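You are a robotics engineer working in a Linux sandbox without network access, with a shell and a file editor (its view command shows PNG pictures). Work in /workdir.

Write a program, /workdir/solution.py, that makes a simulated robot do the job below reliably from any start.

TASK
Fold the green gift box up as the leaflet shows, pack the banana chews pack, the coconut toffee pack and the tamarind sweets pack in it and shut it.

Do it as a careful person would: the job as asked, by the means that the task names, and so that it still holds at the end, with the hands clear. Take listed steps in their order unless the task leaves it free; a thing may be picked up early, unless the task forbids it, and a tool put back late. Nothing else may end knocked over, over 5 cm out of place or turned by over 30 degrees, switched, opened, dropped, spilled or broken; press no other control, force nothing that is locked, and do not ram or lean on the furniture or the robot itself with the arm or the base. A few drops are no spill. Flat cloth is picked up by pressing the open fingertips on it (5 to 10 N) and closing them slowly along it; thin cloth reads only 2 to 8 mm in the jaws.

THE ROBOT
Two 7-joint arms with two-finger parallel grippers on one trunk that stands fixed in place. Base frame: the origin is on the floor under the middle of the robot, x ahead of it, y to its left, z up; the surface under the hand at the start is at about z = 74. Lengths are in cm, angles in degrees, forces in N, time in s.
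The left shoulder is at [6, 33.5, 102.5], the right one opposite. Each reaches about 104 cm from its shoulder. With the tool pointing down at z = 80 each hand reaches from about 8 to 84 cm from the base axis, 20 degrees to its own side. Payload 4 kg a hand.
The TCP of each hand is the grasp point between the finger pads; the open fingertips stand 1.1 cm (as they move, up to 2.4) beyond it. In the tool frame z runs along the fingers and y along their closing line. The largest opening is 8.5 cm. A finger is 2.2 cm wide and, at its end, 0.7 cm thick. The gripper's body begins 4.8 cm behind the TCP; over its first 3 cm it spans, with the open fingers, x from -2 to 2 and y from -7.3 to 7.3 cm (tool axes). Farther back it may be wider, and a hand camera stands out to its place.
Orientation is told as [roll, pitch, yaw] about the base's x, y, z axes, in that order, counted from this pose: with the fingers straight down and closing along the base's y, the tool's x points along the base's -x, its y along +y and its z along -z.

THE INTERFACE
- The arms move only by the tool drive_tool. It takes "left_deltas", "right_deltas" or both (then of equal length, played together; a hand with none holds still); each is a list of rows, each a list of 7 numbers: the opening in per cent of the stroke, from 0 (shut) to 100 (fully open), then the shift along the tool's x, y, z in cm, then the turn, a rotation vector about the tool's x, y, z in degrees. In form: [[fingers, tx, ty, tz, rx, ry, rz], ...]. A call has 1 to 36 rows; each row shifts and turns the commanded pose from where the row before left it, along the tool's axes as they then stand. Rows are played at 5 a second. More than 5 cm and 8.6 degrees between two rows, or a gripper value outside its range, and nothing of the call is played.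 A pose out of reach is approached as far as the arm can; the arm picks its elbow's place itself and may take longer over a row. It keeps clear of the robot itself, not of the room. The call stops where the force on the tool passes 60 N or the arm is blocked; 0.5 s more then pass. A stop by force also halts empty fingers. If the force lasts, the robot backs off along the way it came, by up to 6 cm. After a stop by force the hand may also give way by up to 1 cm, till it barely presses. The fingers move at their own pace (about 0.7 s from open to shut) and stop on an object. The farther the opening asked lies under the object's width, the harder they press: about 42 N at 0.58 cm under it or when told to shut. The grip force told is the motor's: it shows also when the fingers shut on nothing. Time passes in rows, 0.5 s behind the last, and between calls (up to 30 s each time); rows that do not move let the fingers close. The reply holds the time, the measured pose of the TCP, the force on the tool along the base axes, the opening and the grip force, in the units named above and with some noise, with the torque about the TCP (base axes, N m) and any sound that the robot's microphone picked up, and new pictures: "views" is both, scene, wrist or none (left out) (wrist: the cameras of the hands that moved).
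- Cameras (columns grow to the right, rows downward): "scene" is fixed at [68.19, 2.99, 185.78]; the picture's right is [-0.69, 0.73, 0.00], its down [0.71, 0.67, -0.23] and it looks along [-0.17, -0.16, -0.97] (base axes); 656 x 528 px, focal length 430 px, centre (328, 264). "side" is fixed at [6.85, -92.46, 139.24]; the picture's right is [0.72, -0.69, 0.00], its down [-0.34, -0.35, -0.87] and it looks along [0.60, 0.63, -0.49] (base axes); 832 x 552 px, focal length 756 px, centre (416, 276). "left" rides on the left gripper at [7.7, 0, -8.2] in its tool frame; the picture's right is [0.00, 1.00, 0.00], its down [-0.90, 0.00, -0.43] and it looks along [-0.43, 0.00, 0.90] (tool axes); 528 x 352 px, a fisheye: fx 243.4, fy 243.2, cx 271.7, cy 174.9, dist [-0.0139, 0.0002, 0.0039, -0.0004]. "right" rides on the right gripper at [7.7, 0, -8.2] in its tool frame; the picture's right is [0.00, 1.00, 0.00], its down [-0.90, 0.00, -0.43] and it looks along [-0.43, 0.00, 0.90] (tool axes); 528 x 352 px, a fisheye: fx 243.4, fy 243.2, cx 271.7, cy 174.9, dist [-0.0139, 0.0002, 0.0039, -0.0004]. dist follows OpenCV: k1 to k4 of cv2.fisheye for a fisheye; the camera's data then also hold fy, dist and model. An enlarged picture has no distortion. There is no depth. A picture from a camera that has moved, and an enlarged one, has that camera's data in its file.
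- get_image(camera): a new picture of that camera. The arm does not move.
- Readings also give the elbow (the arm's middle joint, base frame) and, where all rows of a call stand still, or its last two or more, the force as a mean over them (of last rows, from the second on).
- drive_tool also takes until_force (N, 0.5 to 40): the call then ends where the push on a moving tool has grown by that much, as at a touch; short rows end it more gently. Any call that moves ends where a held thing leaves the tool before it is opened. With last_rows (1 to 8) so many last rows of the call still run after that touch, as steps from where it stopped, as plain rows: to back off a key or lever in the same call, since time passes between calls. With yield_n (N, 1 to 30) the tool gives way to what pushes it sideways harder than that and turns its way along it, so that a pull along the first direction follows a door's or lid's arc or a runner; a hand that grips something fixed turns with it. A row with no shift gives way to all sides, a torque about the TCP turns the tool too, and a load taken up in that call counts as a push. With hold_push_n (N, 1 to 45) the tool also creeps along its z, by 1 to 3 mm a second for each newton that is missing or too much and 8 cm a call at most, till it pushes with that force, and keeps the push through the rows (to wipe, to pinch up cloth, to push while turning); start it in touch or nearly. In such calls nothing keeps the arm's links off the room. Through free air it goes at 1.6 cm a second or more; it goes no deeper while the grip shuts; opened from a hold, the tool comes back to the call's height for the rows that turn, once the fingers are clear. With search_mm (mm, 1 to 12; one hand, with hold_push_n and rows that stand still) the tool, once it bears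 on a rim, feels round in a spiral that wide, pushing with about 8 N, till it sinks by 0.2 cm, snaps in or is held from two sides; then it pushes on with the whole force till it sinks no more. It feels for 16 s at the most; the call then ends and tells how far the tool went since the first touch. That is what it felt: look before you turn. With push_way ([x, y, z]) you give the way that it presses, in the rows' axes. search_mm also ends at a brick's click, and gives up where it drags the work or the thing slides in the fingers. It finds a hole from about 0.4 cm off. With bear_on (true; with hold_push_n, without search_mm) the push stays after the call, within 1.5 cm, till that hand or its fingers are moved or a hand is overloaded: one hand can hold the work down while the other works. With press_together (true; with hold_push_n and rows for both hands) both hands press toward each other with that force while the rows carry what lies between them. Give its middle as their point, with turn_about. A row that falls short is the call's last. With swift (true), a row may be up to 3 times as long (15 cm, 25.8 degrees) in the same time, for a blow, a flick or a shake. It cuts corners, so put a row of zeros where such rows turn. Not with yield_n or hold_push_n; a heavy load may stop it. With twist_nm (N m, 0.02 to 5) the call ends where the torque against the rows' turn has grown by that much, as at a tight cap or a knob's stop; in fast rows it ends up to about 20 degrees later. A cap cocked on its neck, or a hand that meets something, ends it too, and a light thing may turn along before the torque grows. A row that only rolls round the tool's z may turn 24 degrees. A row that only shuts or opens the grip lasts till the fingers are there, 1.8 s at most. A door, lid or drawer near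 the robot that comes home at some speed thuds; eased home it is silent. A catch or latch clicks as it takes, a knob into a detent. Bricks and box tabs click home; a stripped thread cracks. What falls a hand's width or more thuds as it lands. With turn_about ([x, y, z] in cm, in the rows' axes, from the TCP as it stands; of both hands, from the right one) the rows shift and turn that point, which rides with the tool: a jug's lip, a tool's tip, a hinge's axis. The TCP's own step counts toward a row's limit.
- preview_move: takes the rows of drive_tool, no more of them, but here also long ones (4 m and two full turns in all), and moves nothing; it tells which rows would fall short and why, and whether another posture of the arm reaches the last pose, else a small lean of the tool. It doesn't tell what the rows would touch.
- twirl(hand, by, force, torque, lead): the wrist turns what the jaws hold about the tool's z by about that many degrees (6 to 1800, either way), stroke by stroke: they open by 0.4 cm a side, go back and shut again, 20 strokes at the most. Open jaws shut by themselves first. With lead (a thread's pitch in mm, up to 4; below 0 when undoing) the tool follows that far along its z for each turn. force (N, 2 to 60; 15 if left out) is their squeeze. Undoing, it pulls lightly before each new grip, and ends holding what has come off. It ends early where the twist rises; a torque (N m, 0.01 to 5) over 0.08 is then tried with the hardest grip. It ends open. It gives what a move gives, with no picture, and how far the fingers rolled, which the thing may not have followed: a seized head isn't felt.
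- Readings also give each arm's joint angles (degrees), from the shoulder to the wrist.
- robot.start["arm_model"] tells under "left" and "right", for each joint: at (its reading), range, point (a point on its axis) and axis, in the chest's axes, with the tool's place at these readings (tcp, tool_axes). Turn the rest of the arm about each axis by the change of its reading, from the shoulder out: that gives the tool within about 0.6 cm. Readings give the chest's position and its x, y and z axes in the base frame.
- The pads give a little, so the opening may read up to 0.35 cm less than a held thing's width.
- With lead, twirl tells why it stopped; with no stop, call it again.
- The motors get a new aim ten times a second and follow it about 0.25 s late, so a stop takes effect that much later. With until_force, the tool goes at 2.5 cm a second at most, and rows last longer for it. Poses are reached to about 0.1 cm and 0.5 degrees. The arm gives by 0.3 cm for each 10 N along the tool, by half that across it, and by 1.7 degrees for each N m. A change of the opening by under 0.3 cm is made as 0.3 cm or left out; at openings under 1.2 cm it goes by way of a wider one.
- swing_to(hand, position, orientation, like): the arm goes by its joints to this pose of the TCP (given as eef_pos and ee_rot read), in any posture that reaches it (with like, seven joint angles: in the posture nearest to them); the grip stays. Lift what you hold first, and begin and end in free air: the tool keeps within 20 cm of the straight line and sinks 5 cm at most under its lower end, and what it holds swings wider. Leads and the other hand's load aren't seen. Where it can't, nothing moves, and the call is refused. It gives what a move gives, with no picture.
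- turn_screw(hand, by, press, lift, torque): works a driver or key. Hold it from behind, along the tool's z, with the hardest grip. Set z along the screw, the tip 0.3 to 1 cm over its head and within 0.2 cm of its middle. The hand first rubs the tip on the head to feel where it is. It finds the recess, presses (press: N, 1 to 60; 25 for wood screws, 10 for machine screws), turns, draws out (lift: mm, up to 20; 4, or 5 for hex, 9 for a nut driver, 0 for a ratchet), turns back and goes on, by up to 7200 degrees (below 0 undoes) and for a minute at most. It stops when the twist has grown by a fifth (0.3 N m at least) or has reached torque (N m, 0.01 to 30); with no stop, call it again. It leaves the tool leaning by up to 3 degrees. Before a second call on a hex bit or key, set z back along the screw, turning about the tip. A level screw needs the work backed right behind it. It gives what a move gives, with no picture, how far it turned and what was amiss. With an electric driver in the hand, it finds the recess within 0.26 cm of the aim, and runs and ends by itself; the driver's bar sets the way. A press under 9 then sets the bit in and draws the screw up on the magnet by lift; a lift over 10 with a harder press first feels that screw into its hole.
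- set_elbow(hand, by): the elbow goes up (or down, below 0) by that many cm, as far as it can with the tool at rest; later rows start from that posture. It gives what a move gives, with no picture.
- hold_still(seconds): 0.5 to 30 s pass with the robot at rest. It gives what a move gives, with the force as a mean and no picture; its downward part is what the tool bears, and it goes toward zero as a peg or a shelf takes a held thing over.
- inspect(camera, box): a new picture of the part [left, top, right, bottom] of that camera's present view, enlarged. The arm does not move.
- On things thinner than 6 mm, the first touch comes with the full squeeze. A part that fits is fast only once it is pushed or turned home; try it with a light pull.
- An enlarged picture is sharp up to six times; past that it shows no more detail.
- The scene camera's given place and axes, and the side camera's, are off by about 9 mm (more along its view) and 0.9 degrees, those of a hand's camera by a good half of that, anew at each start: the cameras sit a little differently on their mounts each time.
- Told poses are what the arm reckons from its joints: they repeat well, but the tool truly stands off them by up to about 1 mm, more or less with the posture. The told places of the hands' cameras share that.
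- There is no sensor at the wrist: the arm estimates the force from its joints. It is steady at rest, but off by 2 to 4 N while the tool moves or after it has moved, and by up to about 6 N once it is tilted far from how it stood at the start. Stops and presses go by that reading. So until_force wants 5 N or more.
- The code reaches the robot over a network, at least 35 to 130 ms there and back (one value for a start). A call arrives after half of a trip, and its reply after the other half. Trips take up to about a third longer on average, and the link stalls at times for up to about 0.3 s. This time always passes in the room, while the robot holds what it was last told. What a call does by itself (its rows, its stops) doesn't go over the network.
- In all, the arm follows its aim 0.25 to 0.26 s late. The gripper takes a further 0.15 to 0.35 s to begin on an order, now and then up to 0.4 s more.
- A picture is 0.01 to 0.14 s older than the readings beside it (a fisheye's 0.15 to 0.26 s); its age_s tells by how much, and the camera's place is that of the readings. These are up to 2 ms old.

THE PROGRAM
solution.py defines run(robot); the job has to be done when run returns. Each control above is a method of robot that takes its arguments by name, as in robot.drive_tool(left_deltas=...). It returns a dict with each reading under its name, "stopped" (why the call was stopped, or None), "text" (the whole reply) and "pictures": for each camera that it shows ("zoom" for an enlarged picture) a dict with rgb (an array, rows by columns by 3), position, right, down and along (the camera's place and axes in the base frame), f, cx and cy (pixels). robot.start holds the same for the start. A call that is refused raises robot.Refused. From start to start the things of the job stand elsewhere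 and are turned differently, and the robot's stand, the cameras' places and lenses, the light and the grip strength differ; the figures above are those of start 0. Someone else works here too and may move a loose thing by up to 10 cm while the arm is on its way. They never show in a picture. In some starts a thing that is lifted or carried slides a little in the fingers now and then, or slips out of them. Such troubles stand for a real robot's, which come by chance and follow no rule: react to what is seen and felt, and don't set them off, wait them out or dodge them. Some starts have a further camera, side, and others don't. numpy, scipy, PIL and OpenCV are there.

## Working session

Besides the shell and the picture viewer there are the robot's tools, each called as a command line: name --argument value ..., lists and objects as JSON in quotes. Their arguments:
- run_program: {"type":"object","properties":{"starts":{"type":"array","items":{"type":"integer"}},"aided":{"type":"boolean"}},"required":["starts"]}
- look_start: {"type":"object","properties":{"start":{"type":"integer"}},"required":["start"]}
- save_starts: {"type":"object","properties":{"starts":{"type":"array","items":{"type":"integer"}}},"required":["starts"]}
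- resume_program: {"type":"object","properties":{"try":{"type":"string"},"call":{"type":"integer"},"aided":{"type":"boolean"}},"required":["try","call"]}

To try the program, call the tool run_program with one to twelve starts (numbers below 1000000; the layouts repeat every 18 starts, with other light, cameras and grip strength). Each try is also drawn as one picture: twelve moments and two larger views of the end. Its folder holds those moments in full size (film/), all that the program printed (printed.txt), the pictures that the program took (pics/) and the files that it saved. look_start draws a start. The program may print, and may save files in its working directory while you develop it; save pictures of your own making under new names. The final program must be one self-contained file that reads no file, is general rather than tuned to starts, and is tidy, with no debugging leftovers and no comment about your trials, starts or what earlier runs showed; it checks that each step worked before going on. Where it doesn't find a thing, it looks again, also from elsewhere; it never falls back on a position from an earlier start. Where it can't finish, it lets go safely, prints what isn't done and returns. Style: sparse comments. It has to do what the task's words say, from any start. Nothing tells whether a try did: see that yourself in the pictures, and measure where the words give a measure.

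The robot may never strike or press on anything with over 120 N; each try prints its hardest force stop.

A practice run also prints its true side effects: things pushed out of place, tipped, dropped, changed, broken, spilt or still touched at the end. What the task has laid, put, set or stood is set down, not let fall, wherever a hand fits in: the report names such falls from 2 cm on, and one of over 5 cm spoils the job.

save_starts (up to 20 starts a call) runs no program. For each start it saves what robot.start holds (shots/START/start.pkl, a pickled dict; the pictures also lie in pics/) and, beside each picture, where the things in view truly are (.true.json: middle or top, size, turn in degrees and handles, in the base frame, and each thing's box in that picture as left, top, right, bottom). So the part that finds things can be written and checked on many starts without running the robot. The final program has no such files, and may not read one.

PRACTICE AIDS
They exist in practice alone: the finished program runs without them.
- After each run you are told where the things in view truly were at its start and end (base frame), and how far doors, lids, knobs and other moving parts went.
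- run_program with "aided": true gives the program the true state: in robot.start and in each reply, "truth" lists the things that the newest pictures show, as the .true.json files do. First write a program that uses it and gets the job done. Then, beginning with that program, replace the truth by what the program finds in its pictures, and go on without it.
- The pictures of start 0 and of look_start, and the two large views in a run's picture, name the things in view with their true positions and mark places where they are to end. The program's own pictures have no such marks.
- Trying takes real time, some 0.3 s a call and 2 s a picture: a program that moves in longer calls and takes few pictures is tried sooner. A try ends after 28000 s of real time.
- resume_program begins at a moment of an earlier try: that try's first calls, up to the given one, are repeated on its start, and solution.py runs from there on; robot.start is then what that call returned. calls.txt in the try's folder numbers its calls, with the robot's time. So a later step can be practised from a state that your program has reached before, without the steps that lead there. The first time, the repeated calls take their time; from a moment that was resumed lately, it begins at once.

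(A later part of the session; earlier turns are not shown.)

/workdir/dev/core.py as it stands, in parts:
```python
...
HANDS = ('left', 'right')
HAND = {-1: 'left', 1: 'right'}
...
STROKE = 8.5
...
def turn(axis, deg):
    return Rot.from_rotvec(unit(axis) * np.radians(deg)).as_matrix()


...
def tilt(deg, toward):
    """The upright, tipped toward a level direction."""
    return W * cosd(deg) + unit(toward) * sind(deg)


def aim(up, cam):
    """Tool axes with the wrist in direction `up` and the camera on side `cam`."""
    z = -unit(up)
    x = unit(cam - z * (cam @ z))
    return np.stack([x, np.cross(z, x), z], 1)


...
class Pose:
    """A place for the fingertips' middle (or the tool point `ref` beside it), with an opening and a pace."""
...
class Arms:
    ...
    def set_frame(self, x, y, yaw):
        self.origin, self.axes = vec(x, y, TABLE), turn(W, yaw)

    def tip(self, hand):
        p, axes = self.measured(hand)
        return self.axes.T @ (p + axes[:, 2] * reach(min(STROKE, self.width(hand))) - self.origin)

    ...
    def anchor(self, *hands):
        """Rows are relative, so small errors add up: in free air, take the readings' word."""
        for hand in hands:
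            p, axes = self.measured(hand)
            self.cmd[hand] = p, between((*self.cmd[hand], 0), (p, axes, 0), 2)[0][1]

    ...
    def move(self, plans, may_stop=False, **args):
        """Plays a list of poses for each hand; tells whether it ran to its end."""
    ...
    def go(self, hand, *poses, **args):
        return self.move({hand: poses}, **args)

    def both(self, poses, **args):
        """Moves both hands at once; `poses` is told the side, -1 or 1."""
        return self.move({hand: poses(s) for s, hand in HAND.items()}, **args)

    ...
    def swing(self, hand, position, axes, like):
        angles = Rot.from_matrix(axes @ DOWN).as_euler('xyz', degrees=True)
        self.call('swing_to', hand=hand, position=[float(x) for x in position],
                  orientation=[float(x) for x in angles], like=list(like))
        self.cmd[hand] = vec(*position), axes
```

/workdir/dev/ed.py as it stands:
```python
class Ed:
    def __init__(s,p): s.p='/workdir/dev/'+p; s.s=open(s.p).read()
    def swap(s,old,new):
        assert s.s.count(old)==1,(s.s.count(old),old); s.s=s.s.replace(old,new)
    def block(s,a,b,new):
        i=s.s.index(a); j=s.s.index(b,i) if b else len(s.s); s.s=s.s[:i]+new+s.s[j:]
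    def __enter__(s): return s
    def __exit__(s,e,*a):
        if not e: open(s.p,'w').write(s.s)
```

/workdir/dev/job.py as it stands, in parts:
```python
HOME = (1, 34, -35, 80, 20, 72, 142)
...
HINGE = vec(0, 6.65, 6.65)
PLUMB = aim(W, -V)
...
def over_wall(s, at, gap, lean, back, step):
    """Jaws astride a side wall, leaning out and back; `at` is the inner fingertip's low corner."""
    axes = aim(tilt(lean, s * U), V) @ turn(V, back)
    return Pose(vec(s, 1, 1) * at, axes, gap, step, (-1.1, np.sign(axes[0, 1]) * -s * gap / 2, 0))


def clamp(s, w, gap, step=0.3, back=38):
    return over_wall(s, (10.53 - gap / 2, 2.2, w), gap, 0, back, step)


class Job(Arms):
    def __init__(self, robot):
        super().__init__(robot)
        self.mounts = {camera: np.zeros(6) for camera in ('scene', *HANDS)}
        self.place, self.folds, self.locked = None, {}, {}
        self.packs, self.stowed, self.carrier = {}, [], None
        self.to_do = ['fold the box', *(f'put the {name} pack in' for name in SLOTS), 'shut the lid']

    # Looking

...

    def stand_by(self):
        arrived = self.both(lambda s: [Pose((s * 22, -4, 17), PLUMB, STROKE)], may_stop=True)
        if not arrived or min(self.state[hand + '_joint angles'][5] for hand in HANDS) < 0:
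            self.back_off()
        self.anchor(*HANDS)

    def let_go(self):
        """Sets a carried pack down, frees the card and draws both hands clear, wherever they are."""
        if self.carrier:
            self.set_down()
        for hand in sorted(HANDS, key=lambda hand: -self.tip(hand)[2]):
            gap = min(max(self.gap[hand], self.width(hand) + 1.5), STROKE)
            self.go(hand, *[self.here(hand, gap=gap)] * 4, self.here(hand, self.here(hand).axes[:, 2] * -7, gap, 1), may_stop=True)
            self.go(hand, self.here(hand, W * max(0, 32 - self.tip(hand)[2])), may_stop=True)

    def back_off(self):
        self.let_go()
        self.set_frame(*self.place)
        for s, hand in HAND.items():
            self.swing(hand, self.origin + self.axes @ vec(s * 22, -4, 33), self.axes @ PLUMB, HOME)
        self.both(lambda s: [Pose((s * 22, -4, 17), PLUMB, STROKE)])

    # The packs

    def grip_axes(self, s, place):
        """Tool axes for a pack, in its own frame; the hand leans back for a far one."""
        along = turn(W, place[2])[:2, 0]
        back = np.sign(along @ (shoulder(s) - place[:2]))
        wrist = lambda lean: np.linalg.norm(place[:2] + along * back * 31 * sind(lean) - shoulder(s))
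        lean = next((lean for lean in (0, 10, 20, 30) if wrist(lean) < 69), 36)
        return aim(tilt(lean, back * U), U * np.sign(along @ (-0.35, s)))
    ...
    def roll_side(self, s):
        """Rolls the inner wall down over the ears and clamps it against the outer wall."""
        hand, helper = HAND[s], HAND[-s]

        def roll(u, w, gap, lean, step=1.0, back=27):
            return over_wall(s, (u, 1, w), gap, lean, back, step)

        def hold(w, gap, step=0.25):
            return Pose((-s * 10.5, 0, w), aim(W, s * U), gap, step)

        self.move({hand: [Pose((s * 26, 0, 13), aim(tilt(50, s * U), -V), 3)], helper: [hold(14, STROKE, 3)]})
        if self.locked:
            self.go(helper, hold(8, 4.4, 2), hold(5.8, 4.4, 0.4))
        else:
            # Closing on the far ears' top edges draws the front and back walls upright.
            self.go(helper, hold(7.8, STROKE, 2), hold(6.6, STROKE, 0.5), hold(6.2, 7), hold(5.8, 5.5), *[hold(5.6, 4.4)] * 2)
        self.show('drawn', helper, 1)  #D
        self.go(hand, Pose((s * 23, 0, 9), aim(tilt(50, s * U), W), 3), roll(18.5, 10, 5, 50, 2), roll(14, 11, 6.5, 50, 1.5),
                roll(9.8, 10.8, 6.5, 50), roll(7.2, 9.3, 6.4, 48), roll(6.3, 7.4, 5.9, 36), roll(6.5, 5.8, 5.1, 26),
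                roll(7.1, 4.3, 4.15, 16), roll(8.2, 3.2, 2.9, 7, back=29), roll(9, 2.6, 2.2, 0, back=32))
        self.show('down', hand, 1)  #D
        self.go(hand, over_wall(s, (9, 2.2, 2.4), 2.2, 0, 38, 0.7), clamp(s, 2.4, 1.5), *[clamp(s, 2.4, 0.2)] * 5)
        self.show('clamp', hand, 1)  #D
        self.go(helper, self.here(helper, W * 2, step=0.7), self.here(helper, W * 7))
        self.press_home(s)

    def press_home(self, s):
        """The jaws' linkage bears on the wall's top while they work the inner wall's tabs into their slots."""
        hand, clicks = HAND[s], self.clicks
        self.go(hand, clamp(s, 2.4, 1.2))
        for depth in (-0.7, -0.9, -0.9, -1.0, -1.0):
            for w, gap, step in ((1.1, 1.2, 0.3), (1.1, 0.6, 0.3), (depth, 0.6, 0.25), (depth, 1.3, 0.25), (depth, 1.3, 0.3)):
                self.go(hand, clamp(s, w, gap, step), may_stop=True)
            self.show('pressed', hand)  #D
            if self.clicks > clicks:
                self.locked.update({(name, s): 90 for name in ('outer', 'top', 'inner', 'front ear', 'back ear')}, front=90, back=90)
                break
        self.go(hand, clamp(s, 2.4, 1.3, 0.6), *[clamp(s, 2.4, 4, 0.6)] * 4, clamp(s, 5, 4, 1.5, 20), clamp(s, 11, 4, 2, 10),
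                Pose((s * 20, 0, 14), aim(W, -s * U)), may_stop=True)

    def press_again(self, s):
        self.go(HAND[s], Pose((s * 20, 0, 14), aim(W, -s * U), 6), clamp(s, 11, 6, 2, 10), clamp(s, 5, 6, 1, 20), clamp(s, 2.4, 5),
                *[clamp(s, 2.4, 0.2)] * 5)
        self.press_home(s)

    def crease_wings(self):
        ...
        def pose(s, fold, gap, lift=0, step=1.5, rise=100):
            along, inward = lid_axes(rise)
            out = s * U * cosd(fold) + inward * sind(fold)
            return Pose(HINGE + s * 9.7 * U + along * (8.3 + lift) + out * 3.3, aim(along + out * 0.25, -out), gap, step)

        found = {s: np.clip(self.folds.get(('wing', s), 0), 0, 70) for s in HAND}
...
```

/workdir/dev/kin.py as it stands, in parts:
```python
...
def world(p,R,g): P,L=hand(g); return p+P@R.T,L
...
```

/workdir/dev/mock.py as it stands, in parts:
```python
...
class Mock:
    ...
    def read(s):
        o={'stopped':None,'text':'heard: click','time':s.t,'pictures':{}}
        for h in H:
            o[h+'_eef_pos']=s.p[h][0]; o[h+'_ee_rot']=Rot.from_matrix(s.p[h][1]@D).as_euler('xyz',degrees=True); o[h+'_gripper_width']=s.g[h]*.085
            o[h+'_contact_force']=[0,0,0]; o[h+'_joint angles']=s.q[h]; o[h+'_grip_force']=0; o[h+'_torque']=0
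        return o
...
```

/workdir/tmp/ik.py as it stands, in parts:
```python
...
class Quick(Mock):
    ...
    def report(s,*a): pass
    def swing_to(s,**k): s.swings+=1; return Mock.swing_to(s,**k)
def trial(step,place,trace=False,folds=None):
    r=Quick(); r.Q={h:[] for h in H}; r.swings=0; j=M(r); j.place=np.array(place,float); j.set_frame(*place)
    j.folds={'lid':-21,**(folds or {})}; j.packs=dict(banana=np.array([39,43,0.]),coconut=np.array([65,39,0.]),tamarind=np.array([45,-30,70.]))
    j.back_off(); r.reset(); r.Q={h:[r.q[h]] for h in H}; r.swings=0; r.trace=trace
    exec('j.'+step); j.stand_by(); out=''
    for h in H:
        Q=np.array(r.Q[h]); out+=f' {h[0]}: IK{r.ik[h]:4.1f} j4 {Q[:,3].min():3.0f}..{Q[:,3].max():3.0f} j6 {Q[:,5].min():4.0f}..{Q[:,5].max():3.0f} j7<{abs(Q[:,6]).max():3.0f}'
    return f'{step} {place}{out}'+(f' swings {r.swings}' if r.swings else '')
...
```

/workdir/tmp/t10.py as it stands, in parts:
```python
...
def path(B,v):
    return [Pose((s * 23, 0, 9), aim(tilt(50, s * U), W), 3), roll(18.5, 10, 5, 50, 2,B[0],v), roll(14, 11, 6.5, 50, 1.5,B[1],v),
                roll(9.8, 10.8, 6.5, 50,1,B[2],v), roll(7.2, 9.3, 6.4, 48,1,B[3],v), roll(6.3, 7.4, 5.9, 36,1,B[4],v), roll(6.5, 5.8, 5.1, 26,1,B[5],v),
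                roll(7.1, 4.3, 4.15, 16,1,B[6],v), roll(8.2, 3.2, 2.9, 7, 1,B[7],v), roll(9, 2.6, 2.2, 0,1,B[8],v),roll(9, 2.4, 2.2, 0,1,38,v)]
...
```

```bash
cd /workdir; python3 - <<'E'
import sys; sys.path.insert(0,'dev')
from ed import Ed
with Ed('job.py') as e:
    e.swap("""        self.move({hand: [Pose((s * 26, 0, 13), aim(tilt(50, s * U), -V), 3)], helper: [hold(14, STROKE, 3)]})
""","""        self.move({hand: way_in(s)[:1], helper: [hold(14, STROKE, 3)]})
""")
    e.swap("""        self.go(hand, Pose((s * 23, 0, 9), aim(tilt(50, s * U), W), 3), roll(18.5, 10, 5, 50, 2), roll(14, 11, 6.5, 50, 1.5),
""","""        self.go(hand, Pose((s * 23, 0, 9), aim(tilt(50, s * U), W), 3), roll(18.5, 10, 5, 50, 2, 10), roll(14, 11, 6.5, 50, 1.5, 20),
""")
    e.swap("""        self.go(hand, clamp(s, 2.4, 1.3, 0.6), *[clamp(s, 2.4, 4, 0.6)] * 4, clamp(s, 5, 4, 1.5, 20), clamp(s, 11, 4, 2, 10),
                Pose((s * 20, 0, 14), aim(W, -s * U)), may_stop=True)
""","""        self.go(hand, clamp(s, 2.4, 1.3, 0.6), *[clamp(s, 2.4, 4, 0.6)] * 4, *way_in(s)[::-1])
""")
    e.swap("""        self.go(HAND[s], Pose((s * 20, 0, 14), aim(W, -s * U), 6), clamp(s, 11, 6, 2, 10), clamp(s, 5, 6, 1, 20), clamp(s, 2.4, 5),
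                *[clamp(s, 2.4, 0.2)] * 5)
""","""        self.go(HAND[s], *way_in(s), clamp(s, 2.4, 4), *[clamp(s, 2.4, 0.2)] * 5)
""")
    e.swap("""class Job(Arms):
""","""def way_in(s):
    \"\"\"The way to a side wall's top; the wrist has to come back by the same way.\"\"\"
    return [Pose((s * 26, 0, 13), aim(tilt(50, s * U), -V), 4), Pose((s * 23, 0, 11), aim(tilt(50, s * U), W), 4),
            over_wall(s, (17, 1, 11), 4, 50, 10, 3), over_wall(s, (11, 1, 10), 4, 35, 22, 3), clamp(s, 8, 4, 2, 25), clamp(s, 5, 4, 1.5, 25)]


class Job(Arms):
""")
    e.swap("""            return Pose(HINGE + s * 9.7 * U + along * (8.3 + lift) + out * 3.3, aim(along + out * 0.25, -out), gap, step)
""","""            axes = turn(U, max(0, rise - 97)) @ aim(along + out * 0.25, -out)
            return Pose(HINGE + s * 9.7 * U + along * (8.3 + lift) + out * 3.3, axes, gap, step)
""")
E
dev/mk; python3 tmp/ik.py 'roll_side(1);roll_side(-1);press_again(1);press_again(-1);crease_wings()'
```

```text
roll_side(1) (50, 11, -90) l: IK 0.0 j4  98..105 j6   41.. 56 j7<160 r: IK 0.0 j4  94..129 j6  -68.. 65 j7<157
roll_side(1) (47, 13, -98) l: IK 0.0 j4 102..107 j6   39.. 61 j7<161 r: IK 0.0 j4  99..139 j6  -76.. 69 j7<155
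roll_side(1) (47, 9, -83) l: IK 0.0 j4 105..115 j6   37.. 51 j7<161 r: IK 0.0 j4  97..128 j6  -66.. 64 j7<159
roll_side(1) (54, 13, -83) l: IK 0.0 j4  84..103 j6   44.. 83 j7<163 r: IK54.3 j4  51..113 j6 -117.. 86 j7<175 swings 2
roll_side(1) (54, 9, -97) l: IK 0.0 j4  86.. 92 j6   47.. 64 j7<160 r: IK 0.0 j4  93..129 j6  -69.. 68 j7<157
roll_side(-1) (50, 11, -90) l: IK 0.0 j4  87..138 j6    5.. 81 j7<162 r: IK 0.0 j4  76.. 95 j6   53.. 63 j7<134
roll_side(-1) (47, 13, -98) l: IK 0.0 j4  76..143 j6   16.. 98 j7<165 r: IK 0.0 j4  81..102 j6   50.. 61 j7<120
roll_side(-1) (47, 9, -83) l: IK 0.0 j4 106..143 j6  -79.. 65 j7<162 r: IK 0.0 j4  82.. 97 j6   50.. 60 j7<142
roll_side(-1) (54, 13, -83) l: IK72.4 j4  27..133 j6 -117.. 76 j7<175 r: IK 0.0 j4  61.. 80 j6   61.. 91 j7<146 swings 2
roll_side(-1) (54, 9, -97) l: IK 0.0 j4  67..129 j6   12.. 95 j7<165 r: IK 0.0 j4  74.. 93 j6   54.. 64 j7<130
press_again(1) (50, 11, -90) l: IK 0.0 j4 105..105 j6   56.. 58 j7<159 r: IK 0.0 j4  94..121 j6  -58.. 66 j7<157
press_again(1) (47, 13, -98) l: IK 0.0 j4 104..104 j6   61.. 63 j7<160 r: IK 0.0 j4  98..132 j6  -74.. 69 j7<155
press_again(1) (47, 9, -83) l: IK 0.0 j4 115..115 j6   51.. 51 j7<159 r: IK 0.0 j4  97..123 j6  -50.. 62 j7<159
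press_again(1) (54, 13, -83) l: IK 0.0 j4 103..103 j6   56.. 57 j7<160 r: IK 0.0 j4  80..107 j6   -4.. 69 j7<160
press_again(1) (54, 9, -97) l: IK 0.0 j4  92.. 92 j6   64.. 66 j7<159 r: IK 0.0 j4  93..121 j6  -64.. 69 j7<157
press_again(-1) (50, 11, -90) l: IK 0.0 j4  87..136 j6  -46.. 81 j7<162 r: IK 0.0 j4  95.. 95 j6   60.. 61 j7<132
press_again(-1) (47, 13, -98) l: IK 0.0 j4  77..141 j6  -52.. 98 j7<164 r: IK 0.0 j4 101..101 j6   57.. 57 j7<118
press_again(-1) (47, 9, -83) l: IK 0.0 j4 106..141 j6  -15.. 74 j7<162 r: IK 0.0 j4  97.. 97 j6   60.. 60 j7<140
press_again(-1) (54, 13, -83) l: IK 0.0 j4  89..132 j6  -39.. 74 j7<162 r: IK 0.0 j4  80.. 80 j6   68.. 68 j7<141
press_again(-1) (54, 9, -97) l: IK 0.0 j4  67..127 j6  -35.. 95 j7<164 r: IK 0.0 j4  93.. 93 j6   61.. 61 j7<129
crease_wings() (50, 11, -90) l: IK 0.0 j4  60..105 j6   51.. 82 j7<160 r: IK 0.0 j4  46.. 95 j6   57.. 83 j7<135
crease_wings() (47, 13, -98) l: IK 0.0 j4  61..105 j6   49.. 83 j7<161 r: IK 0.0 j4  64..102 j6   52.. 74 j7<122
crease_wings() (47, 9, -83) l: IK 0.0 j4  76..115 j6   48.. 75 j7<161 r: IK 0.0 j4  47.. 97 j6   55.. 84 j7<144
crease_wings() (54, 13, -83) l: IK 0.0 j4  57..103 j6   54.. 85 j7<160 r: IK 1.2 j4   2.. 80 j6   66..107 j7<144
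crease_wings() (54, 9, -97) l: IK 0.0 j4  36.. 92 j6   56.. 95 j7<160 r: IK 0.0 j4  46.. 94 j6   58.. 83 j7<131
```

```bash
cd /workdir; python3 - <<'E'
import sys; sys.path.insert(0,'dev')
from ed import Ed
with Ed('job.py') as e:
    e.swap("""        self.move({hand: way_in(s)[:1], helper: [hold(14, STROKE, 3)]})
""","""        self.move({hand: [Pose((s * 26, 0, 13), aim(tilt(50, s * U), -V), 3)], helper: [hold(14, STROKE, 3)]})
""")
    e.swap("""        self.go(hand, clamp(s, 2.4, 1.3, 0.6), *[clamp(s, 2.4, 4, 0.6)] * 4, *way_in(s)[::-1])
""","""        self.go(hand, clamp(s, 2.4, 1.3, 0.6), *[clamp(s, 2.4, 4, 0.6)] * 4, clamp(s, 5, 4, 1.5, 30), clamp(s, 10, 4, 2, 30))
        self.back_off()
""")
    e.swap("""        self.go(HAND[s], *way_in(s), clamp(s, 2.4, 4), *[clamp(s, 2.4, 0.2)] * 5)
""","""        self.go(HAND[s], Pose((s * 20, 0, 14), aim(W, -s * U), 6), clamp(s, 11, 6, 2, 10), clamp(s, 5, 6, 1, 20), clamp(s, 2.4, 5),
                *[clamp(s, 2.4, 0.2)] * 5)
""")
    e.block("def way_in(s):","class Job(Arms):","")
E
grep -n -B3 -A3 "^class Job" dev/job.py; cat dev/ed.py
python3 - <<'E'
import re
s=open('/workdir/tmp/ik.py').read()
s=s.replace("    def swing_to(s,**k): s.swings+=1; return Mock.swing_to(s,**k)\n","""    def swing_to(s,**k):
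        h=k['hand']; q0=s.q[h].copy(); o=Mock.swing_to(s,**k); low=99
        for t in np.linspace(0,1,21):
            p,R=s.arm[h].fk(q0+(s.q[h]-q0)*t)[:2]; low=min(low,world(p,R,50)[0][:,2].min()-74)
        if abs(q0-s.q[h]).max()>100 or low<30: s.swings+=f' {h[0]}{np.round(q0).astype(int)} low {low:.0f}'
        return o
""").replace("r.swings=0","r.swings=''")
open('/workdir/tmp/ik.py','w').write(s)
E
dev/mk; python3 tmp/ik.py 'roll_side(1);roll_side(-1);press_again(1);press_again(-1)' | sed -E 's/j4 +[0-9]+\.\.//g; s/j7<[0-9 ]{3}//g'
```

```text
39-    return over_wall(s, (10.53 - gap / 2, 2.2, w), gap, 0, back, step)
40-
41-
42:class Job(Arms):
43-    def __init__(self, robot):
44-        super().__init__(robot)
45-        self.mounts = {camera: np.zeros(6) for camera in ('scene', *HANDS)}
class Ed:
    def __init__(s,p): s.p='/workdir/dev/'+p; s.s=open(s.p).read()
    def swap(s,old,new):
        assert s.s.count(old)==1,(s.s.count(old),old); s.s=s.s.replace(old,new)
    def block(s,a,b,new):
        i=s.s.index(a); j=s.s.index(b,i) if b else len(s.s); s.s=s.s[:i]+new+s.s[j:]
    def __enter__(s): return s
    def __exit__(s,e,*a):
        if not e: open(s.p,'w').write(s.s)
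roll_side(1) (50, 11, -90) l: IK 0.0 105 j6   41.. 84  r: IK 0.0 129 j6  -71.. 79  swings  l[16 20  2 76 -1 84 76] low 30 r[  16   26  -54   86 -129  -71  101] low 31
roll_side(1) (47, 13, -98) l: IK 0.0 107 j6   39.. 83  r: IK 0.0 139 j6  -79.. 77  swings  l[ 6 17 -9 80  3 83 83] low 29 r[  26   27  -53   84 -128  -79   87] low 31
roll_side(1) (47, 9, -83) l: IK 0.0 115 j6   37.. 82  r: IK 0.0 128 j6  -66.. 78  swings  r[   7   21  -58   93 -133  -64  109] low 31
roll_side(1) (54, 13, -83) l: IK 0.0 103 j6   44.. 86  r: IK 0.0 113 j6  -67.. 86  swings  r[  16   30  -51   79 -129  -67  113] low 31
roll_side(1) (54, 9, -97) l: IK 0.0  92 j6   47.. 89  r: IK 0.0 129 j6  -74.. 79  swings  l[15 28  0 64  0 89 82] low 29 r[  16   29  -53   82 -127  -74   97] low 31
roll_side(-1) (50, 11, -90) l: IK 0.0 138 j6  -44.. 81  r: IK 0.0  95 j6   53.. 93  swings  l[ -13    0  -36  108 -164  -44  148] low 31
roll_side(-1) (47, 13, -98) l: IK 0.0 143 j6   11.. 98  r: IK 0.0 101 j6   50.. 91  swings  l[118  16 123 114 -26  47  24] low 18
roll_side(-1) (47, 9, -83) l: IK 0.0 143 j6  -79.. 73  r: IK 0.0  97 j6   50.. 90  swings  l[ -36   -4  -64  110 -161  -48  134] low 31
roll_side(-1) (54, 13, -83) l: IK 0.0 133 j6  -47.. 76  r: IK 0.0  80 j6   61..103  swings  l[  -6    4  -28  105 -157  -47  139] low 31
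roll_side(-1) (54, 9, -97) l: IK 0.0 129 j6    7.. 95  r: IK 0.0  93 j6   54.. 95  swings  l[ 86  16  84 104 -24  46  13] low 22
press_again(1) (50, 11, -90) l: IK 0.0 105 j6   56.. 85  r: IK 0.0 112 j6   -2.. 79  swings  r[ 79  20  40  88   9  54 -48] low 27
press_again(1) (47, 13, -98) l: IK 0.0 104 j6   61.. 90  r: IK 0.0 109 j6    9.. 77  swings  r[ 85  21  38  86  14  62 -64] low 27
press_again(1) (47, 9, -83) l: IK 0.0 115 j6   51.. 79  r: IK 0.0 120 j6  -13.. 78  swings  r[ 84  14  45  96   9  50 -40] low 27
press_again(1) (54, 13, -83) l: IK 0.0 103 j6   56.. 83  r: IK 0.0 105 j6   -3.. 86  swings  r[ 65  23  30  81   6  53 -36] low 27
press_again(1) (54, 9, -97) l: IK 0.0  92 j6   64.. 92  r: IK 0.0 108 j6    3.. 79  swings  r[ 74  22  39  85   9  57 -51] low 27
press_again(-1) (50, 11, -90) l: IK 0.0 137 j6  -40.. 77  r: IK 0.0  95 j6   60.. 85  swings  l[126   7 114 111   0  43 -14] low 25
press_again(-1) (47, 13, -98) l: IK 0.0 142 j6  -47.. 81  r: IK 0.0 101 j6   57.. 82  swings  l[ 57  -7  37 114  14  43 -19] low 26
press_again(-1) (47, 9, -83) l: IK 0.0 140 j6  -38.. 73  r: IK 0.0  97 j6   60.. 84  swings  l[124  22 116 113 -14  48 -11] low 22
press_again(-1) (54, 13, -83) l: IK 0.0 132 j6  -36.. 76  r: IK 0.0  80 j6   68.. 91  swings  l[ 98  16  96 107 -14  45  -6] low 24
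press_again(-1) (54, 9, -97) l: IK 0.0 127 j6  -33.. 83  r: IK 0.0  93 j6   61.. 85  swings  l[ 61   7  47 103  -1  42  -8] low 26
```

```bash
cd /workdir; python3 - <<'E'
import sys; sys.path.insert(0,'dev')
from ed import Ed
with Ed('job.py') as e:
    e.block("    def stand_by(self):","    def let_go(self):",'''    def flipped(self, hand):
        return self.state[hand + '_joint angles'][5] < 0

    def stand_by(self):
        if not self.both(lambda s: [Pose((s * 22, -4, 17), PLUMB, STROKE)], may_stop=True) or any(map(self.flipped, HANDS)):
            self.back_off()
        self.anchor(*HANDS)

''')
    e.block("    def back_off(self):","    # The packs",'''    def back_off(self):
        """Goes to stand by on a way high over the box, where a flipped wrist can be swung back."""
        self.let_go()
        self.set_frame(*self.place)
        for s, hand in HAND.items():
            above = Pose((s * 22, -4, 33), PLUMB, STROKE, 4)
            if self.flipped(hand) or not self.go(hand, above, may_stop=True) or self.flipped(hand):
                self.swing(hand, self.origin + self.axes @ above.tcp, self.axes @ PLUMB, HOME)
        self.both(lambda s: [Pose((s * 22, -4, 17), PLUMB, STROKE)])

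''')
    e.swap("max(0, 32 - self.tip(hand)[2])), may_stop","max(0, 33 - self.tip(hand)[2])), may_stop")
E
dev/mk; python3 tmp/ik.py 'roll_side(1);roll_side(-1);press_again(1);press_again(-1)' | sed -E 's/j4 +[0-9]+\.\.//g; s/j7<[0-9 ]{3}//g'
```

```text
roll_side(1) (50, 11, -90) l: IK 0.0 105 j6   42.. 86  r: IK 0.0 129 j6  -72.. 82  swings  r[  16   26  -55   85 -129  -72  102] low 32
roll_side(1) (47, 13, -98) l: IK 0.0 106 j6   40.. 88  r: IK 0.0 139 j6  -81.. 79  swings  r[  26   27  -53   82 -128  -81   88] low 32
roll_side(1) (47, 9, -83) l: IK 0.0 115 j6   37.. 84  r: IK 0.0 128 j6  -65.. 81  swings  r[   7   20  -58   92 -134  -65  110] low 32
roll_side(1) (54, 13, -83) l: IK 0.0 103 j6   44.. 88  r: IK 0.0 113 j6  -69.. 88  swings  r[  16   30  -51   78 -130  -69  115] low 32
roll_side(1) (54, 9, -97) l: IK 0.0  92 j6   48.. 91  r: IK 0.0 129 j6  -76.. 82  swings  r[  16   28  -53   81 -128  -76   99] low 32
roll_side(-1) (50, 11, -90) l: IK 0.0 138 j6  -46.. 82  r: IK 0.0  95 j6   53.. 95  swings  l[ -14    0  -37  107 -165  -46  150] low 32
roll_side(-1) (47, 13, -98) l: IK 0.0 143 j6   11.. 98  r: IK 0.0 102 j6   50.. 93 
roll_side(-1) (47, 9, -83) l: IK 0.0 143 j6  -79.. 76  r: IK 0.0  97 j6   50.. 92  swings  l[ -31   -4  -60  109 -162  -50  135] low 32
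roll_side(-1) (54, 13, -83) l: IK 0.0 131 j6  -69.. 79  r: IK 0.0  80 j6   61..106  swings  l[ -41   11  -72  103 -145  -53  129] low 32
roll_side(-1) (54, 9, -97) l: IK 0.0 129 j6    7.. 96  r: IK 0.0  94 j6   55.. 97 
press_again(1) (50, 11, -90) l: IK 0.0 105 j6   58.. 87  r: IK 0.0 112 j6   -2.. 85 
press_again(1) (47, 13, -98) l: IK 0.0 104 j6   63.. 93  r: IK 0.0 109 j6    9.. 83 
press_again(1) (47, 9, -83) l: IK 0.0 115 j6   51.. 81  r: IK 0.0 120 j6  -13.. 84 
press_again(1) (54, 13, -83) l: IK 0.0 103 j6   58.. 86  r: IK 0.0 105 j6   -3.. 90 
press_again(1) (54, 9, -97) l: IK 0.0  92 j6   66.. 94  r: IK 0.0 108 j6    3.. 85 
press_again(-1) (50, 11, -90) l: IK 0.0 137 j6  -38..102  r: IK 0.0  94 j6   61.. 87 
press_again(-1) (47, 13, -98) l: IK 0.0 142 j6  -46.. 85  r: IK 0.0 101 j6   57.. 84 
press_again(-1) (47, 9, -83) l: IK 0.0 140 j6  -34.. 80  r: IK 0.0  97 j6   60.. 86 
press_again(-1) (54, 13, -83) l: IK 0.0 132 j6  -31.. 83  r: IK 0.0  80 j6   68.. 93 
press_again(-1) (54, 9, -97) l: IK 0.0 128 j6  -31.. 89  r: IK 0.0  93 j6   61.. 87 
```

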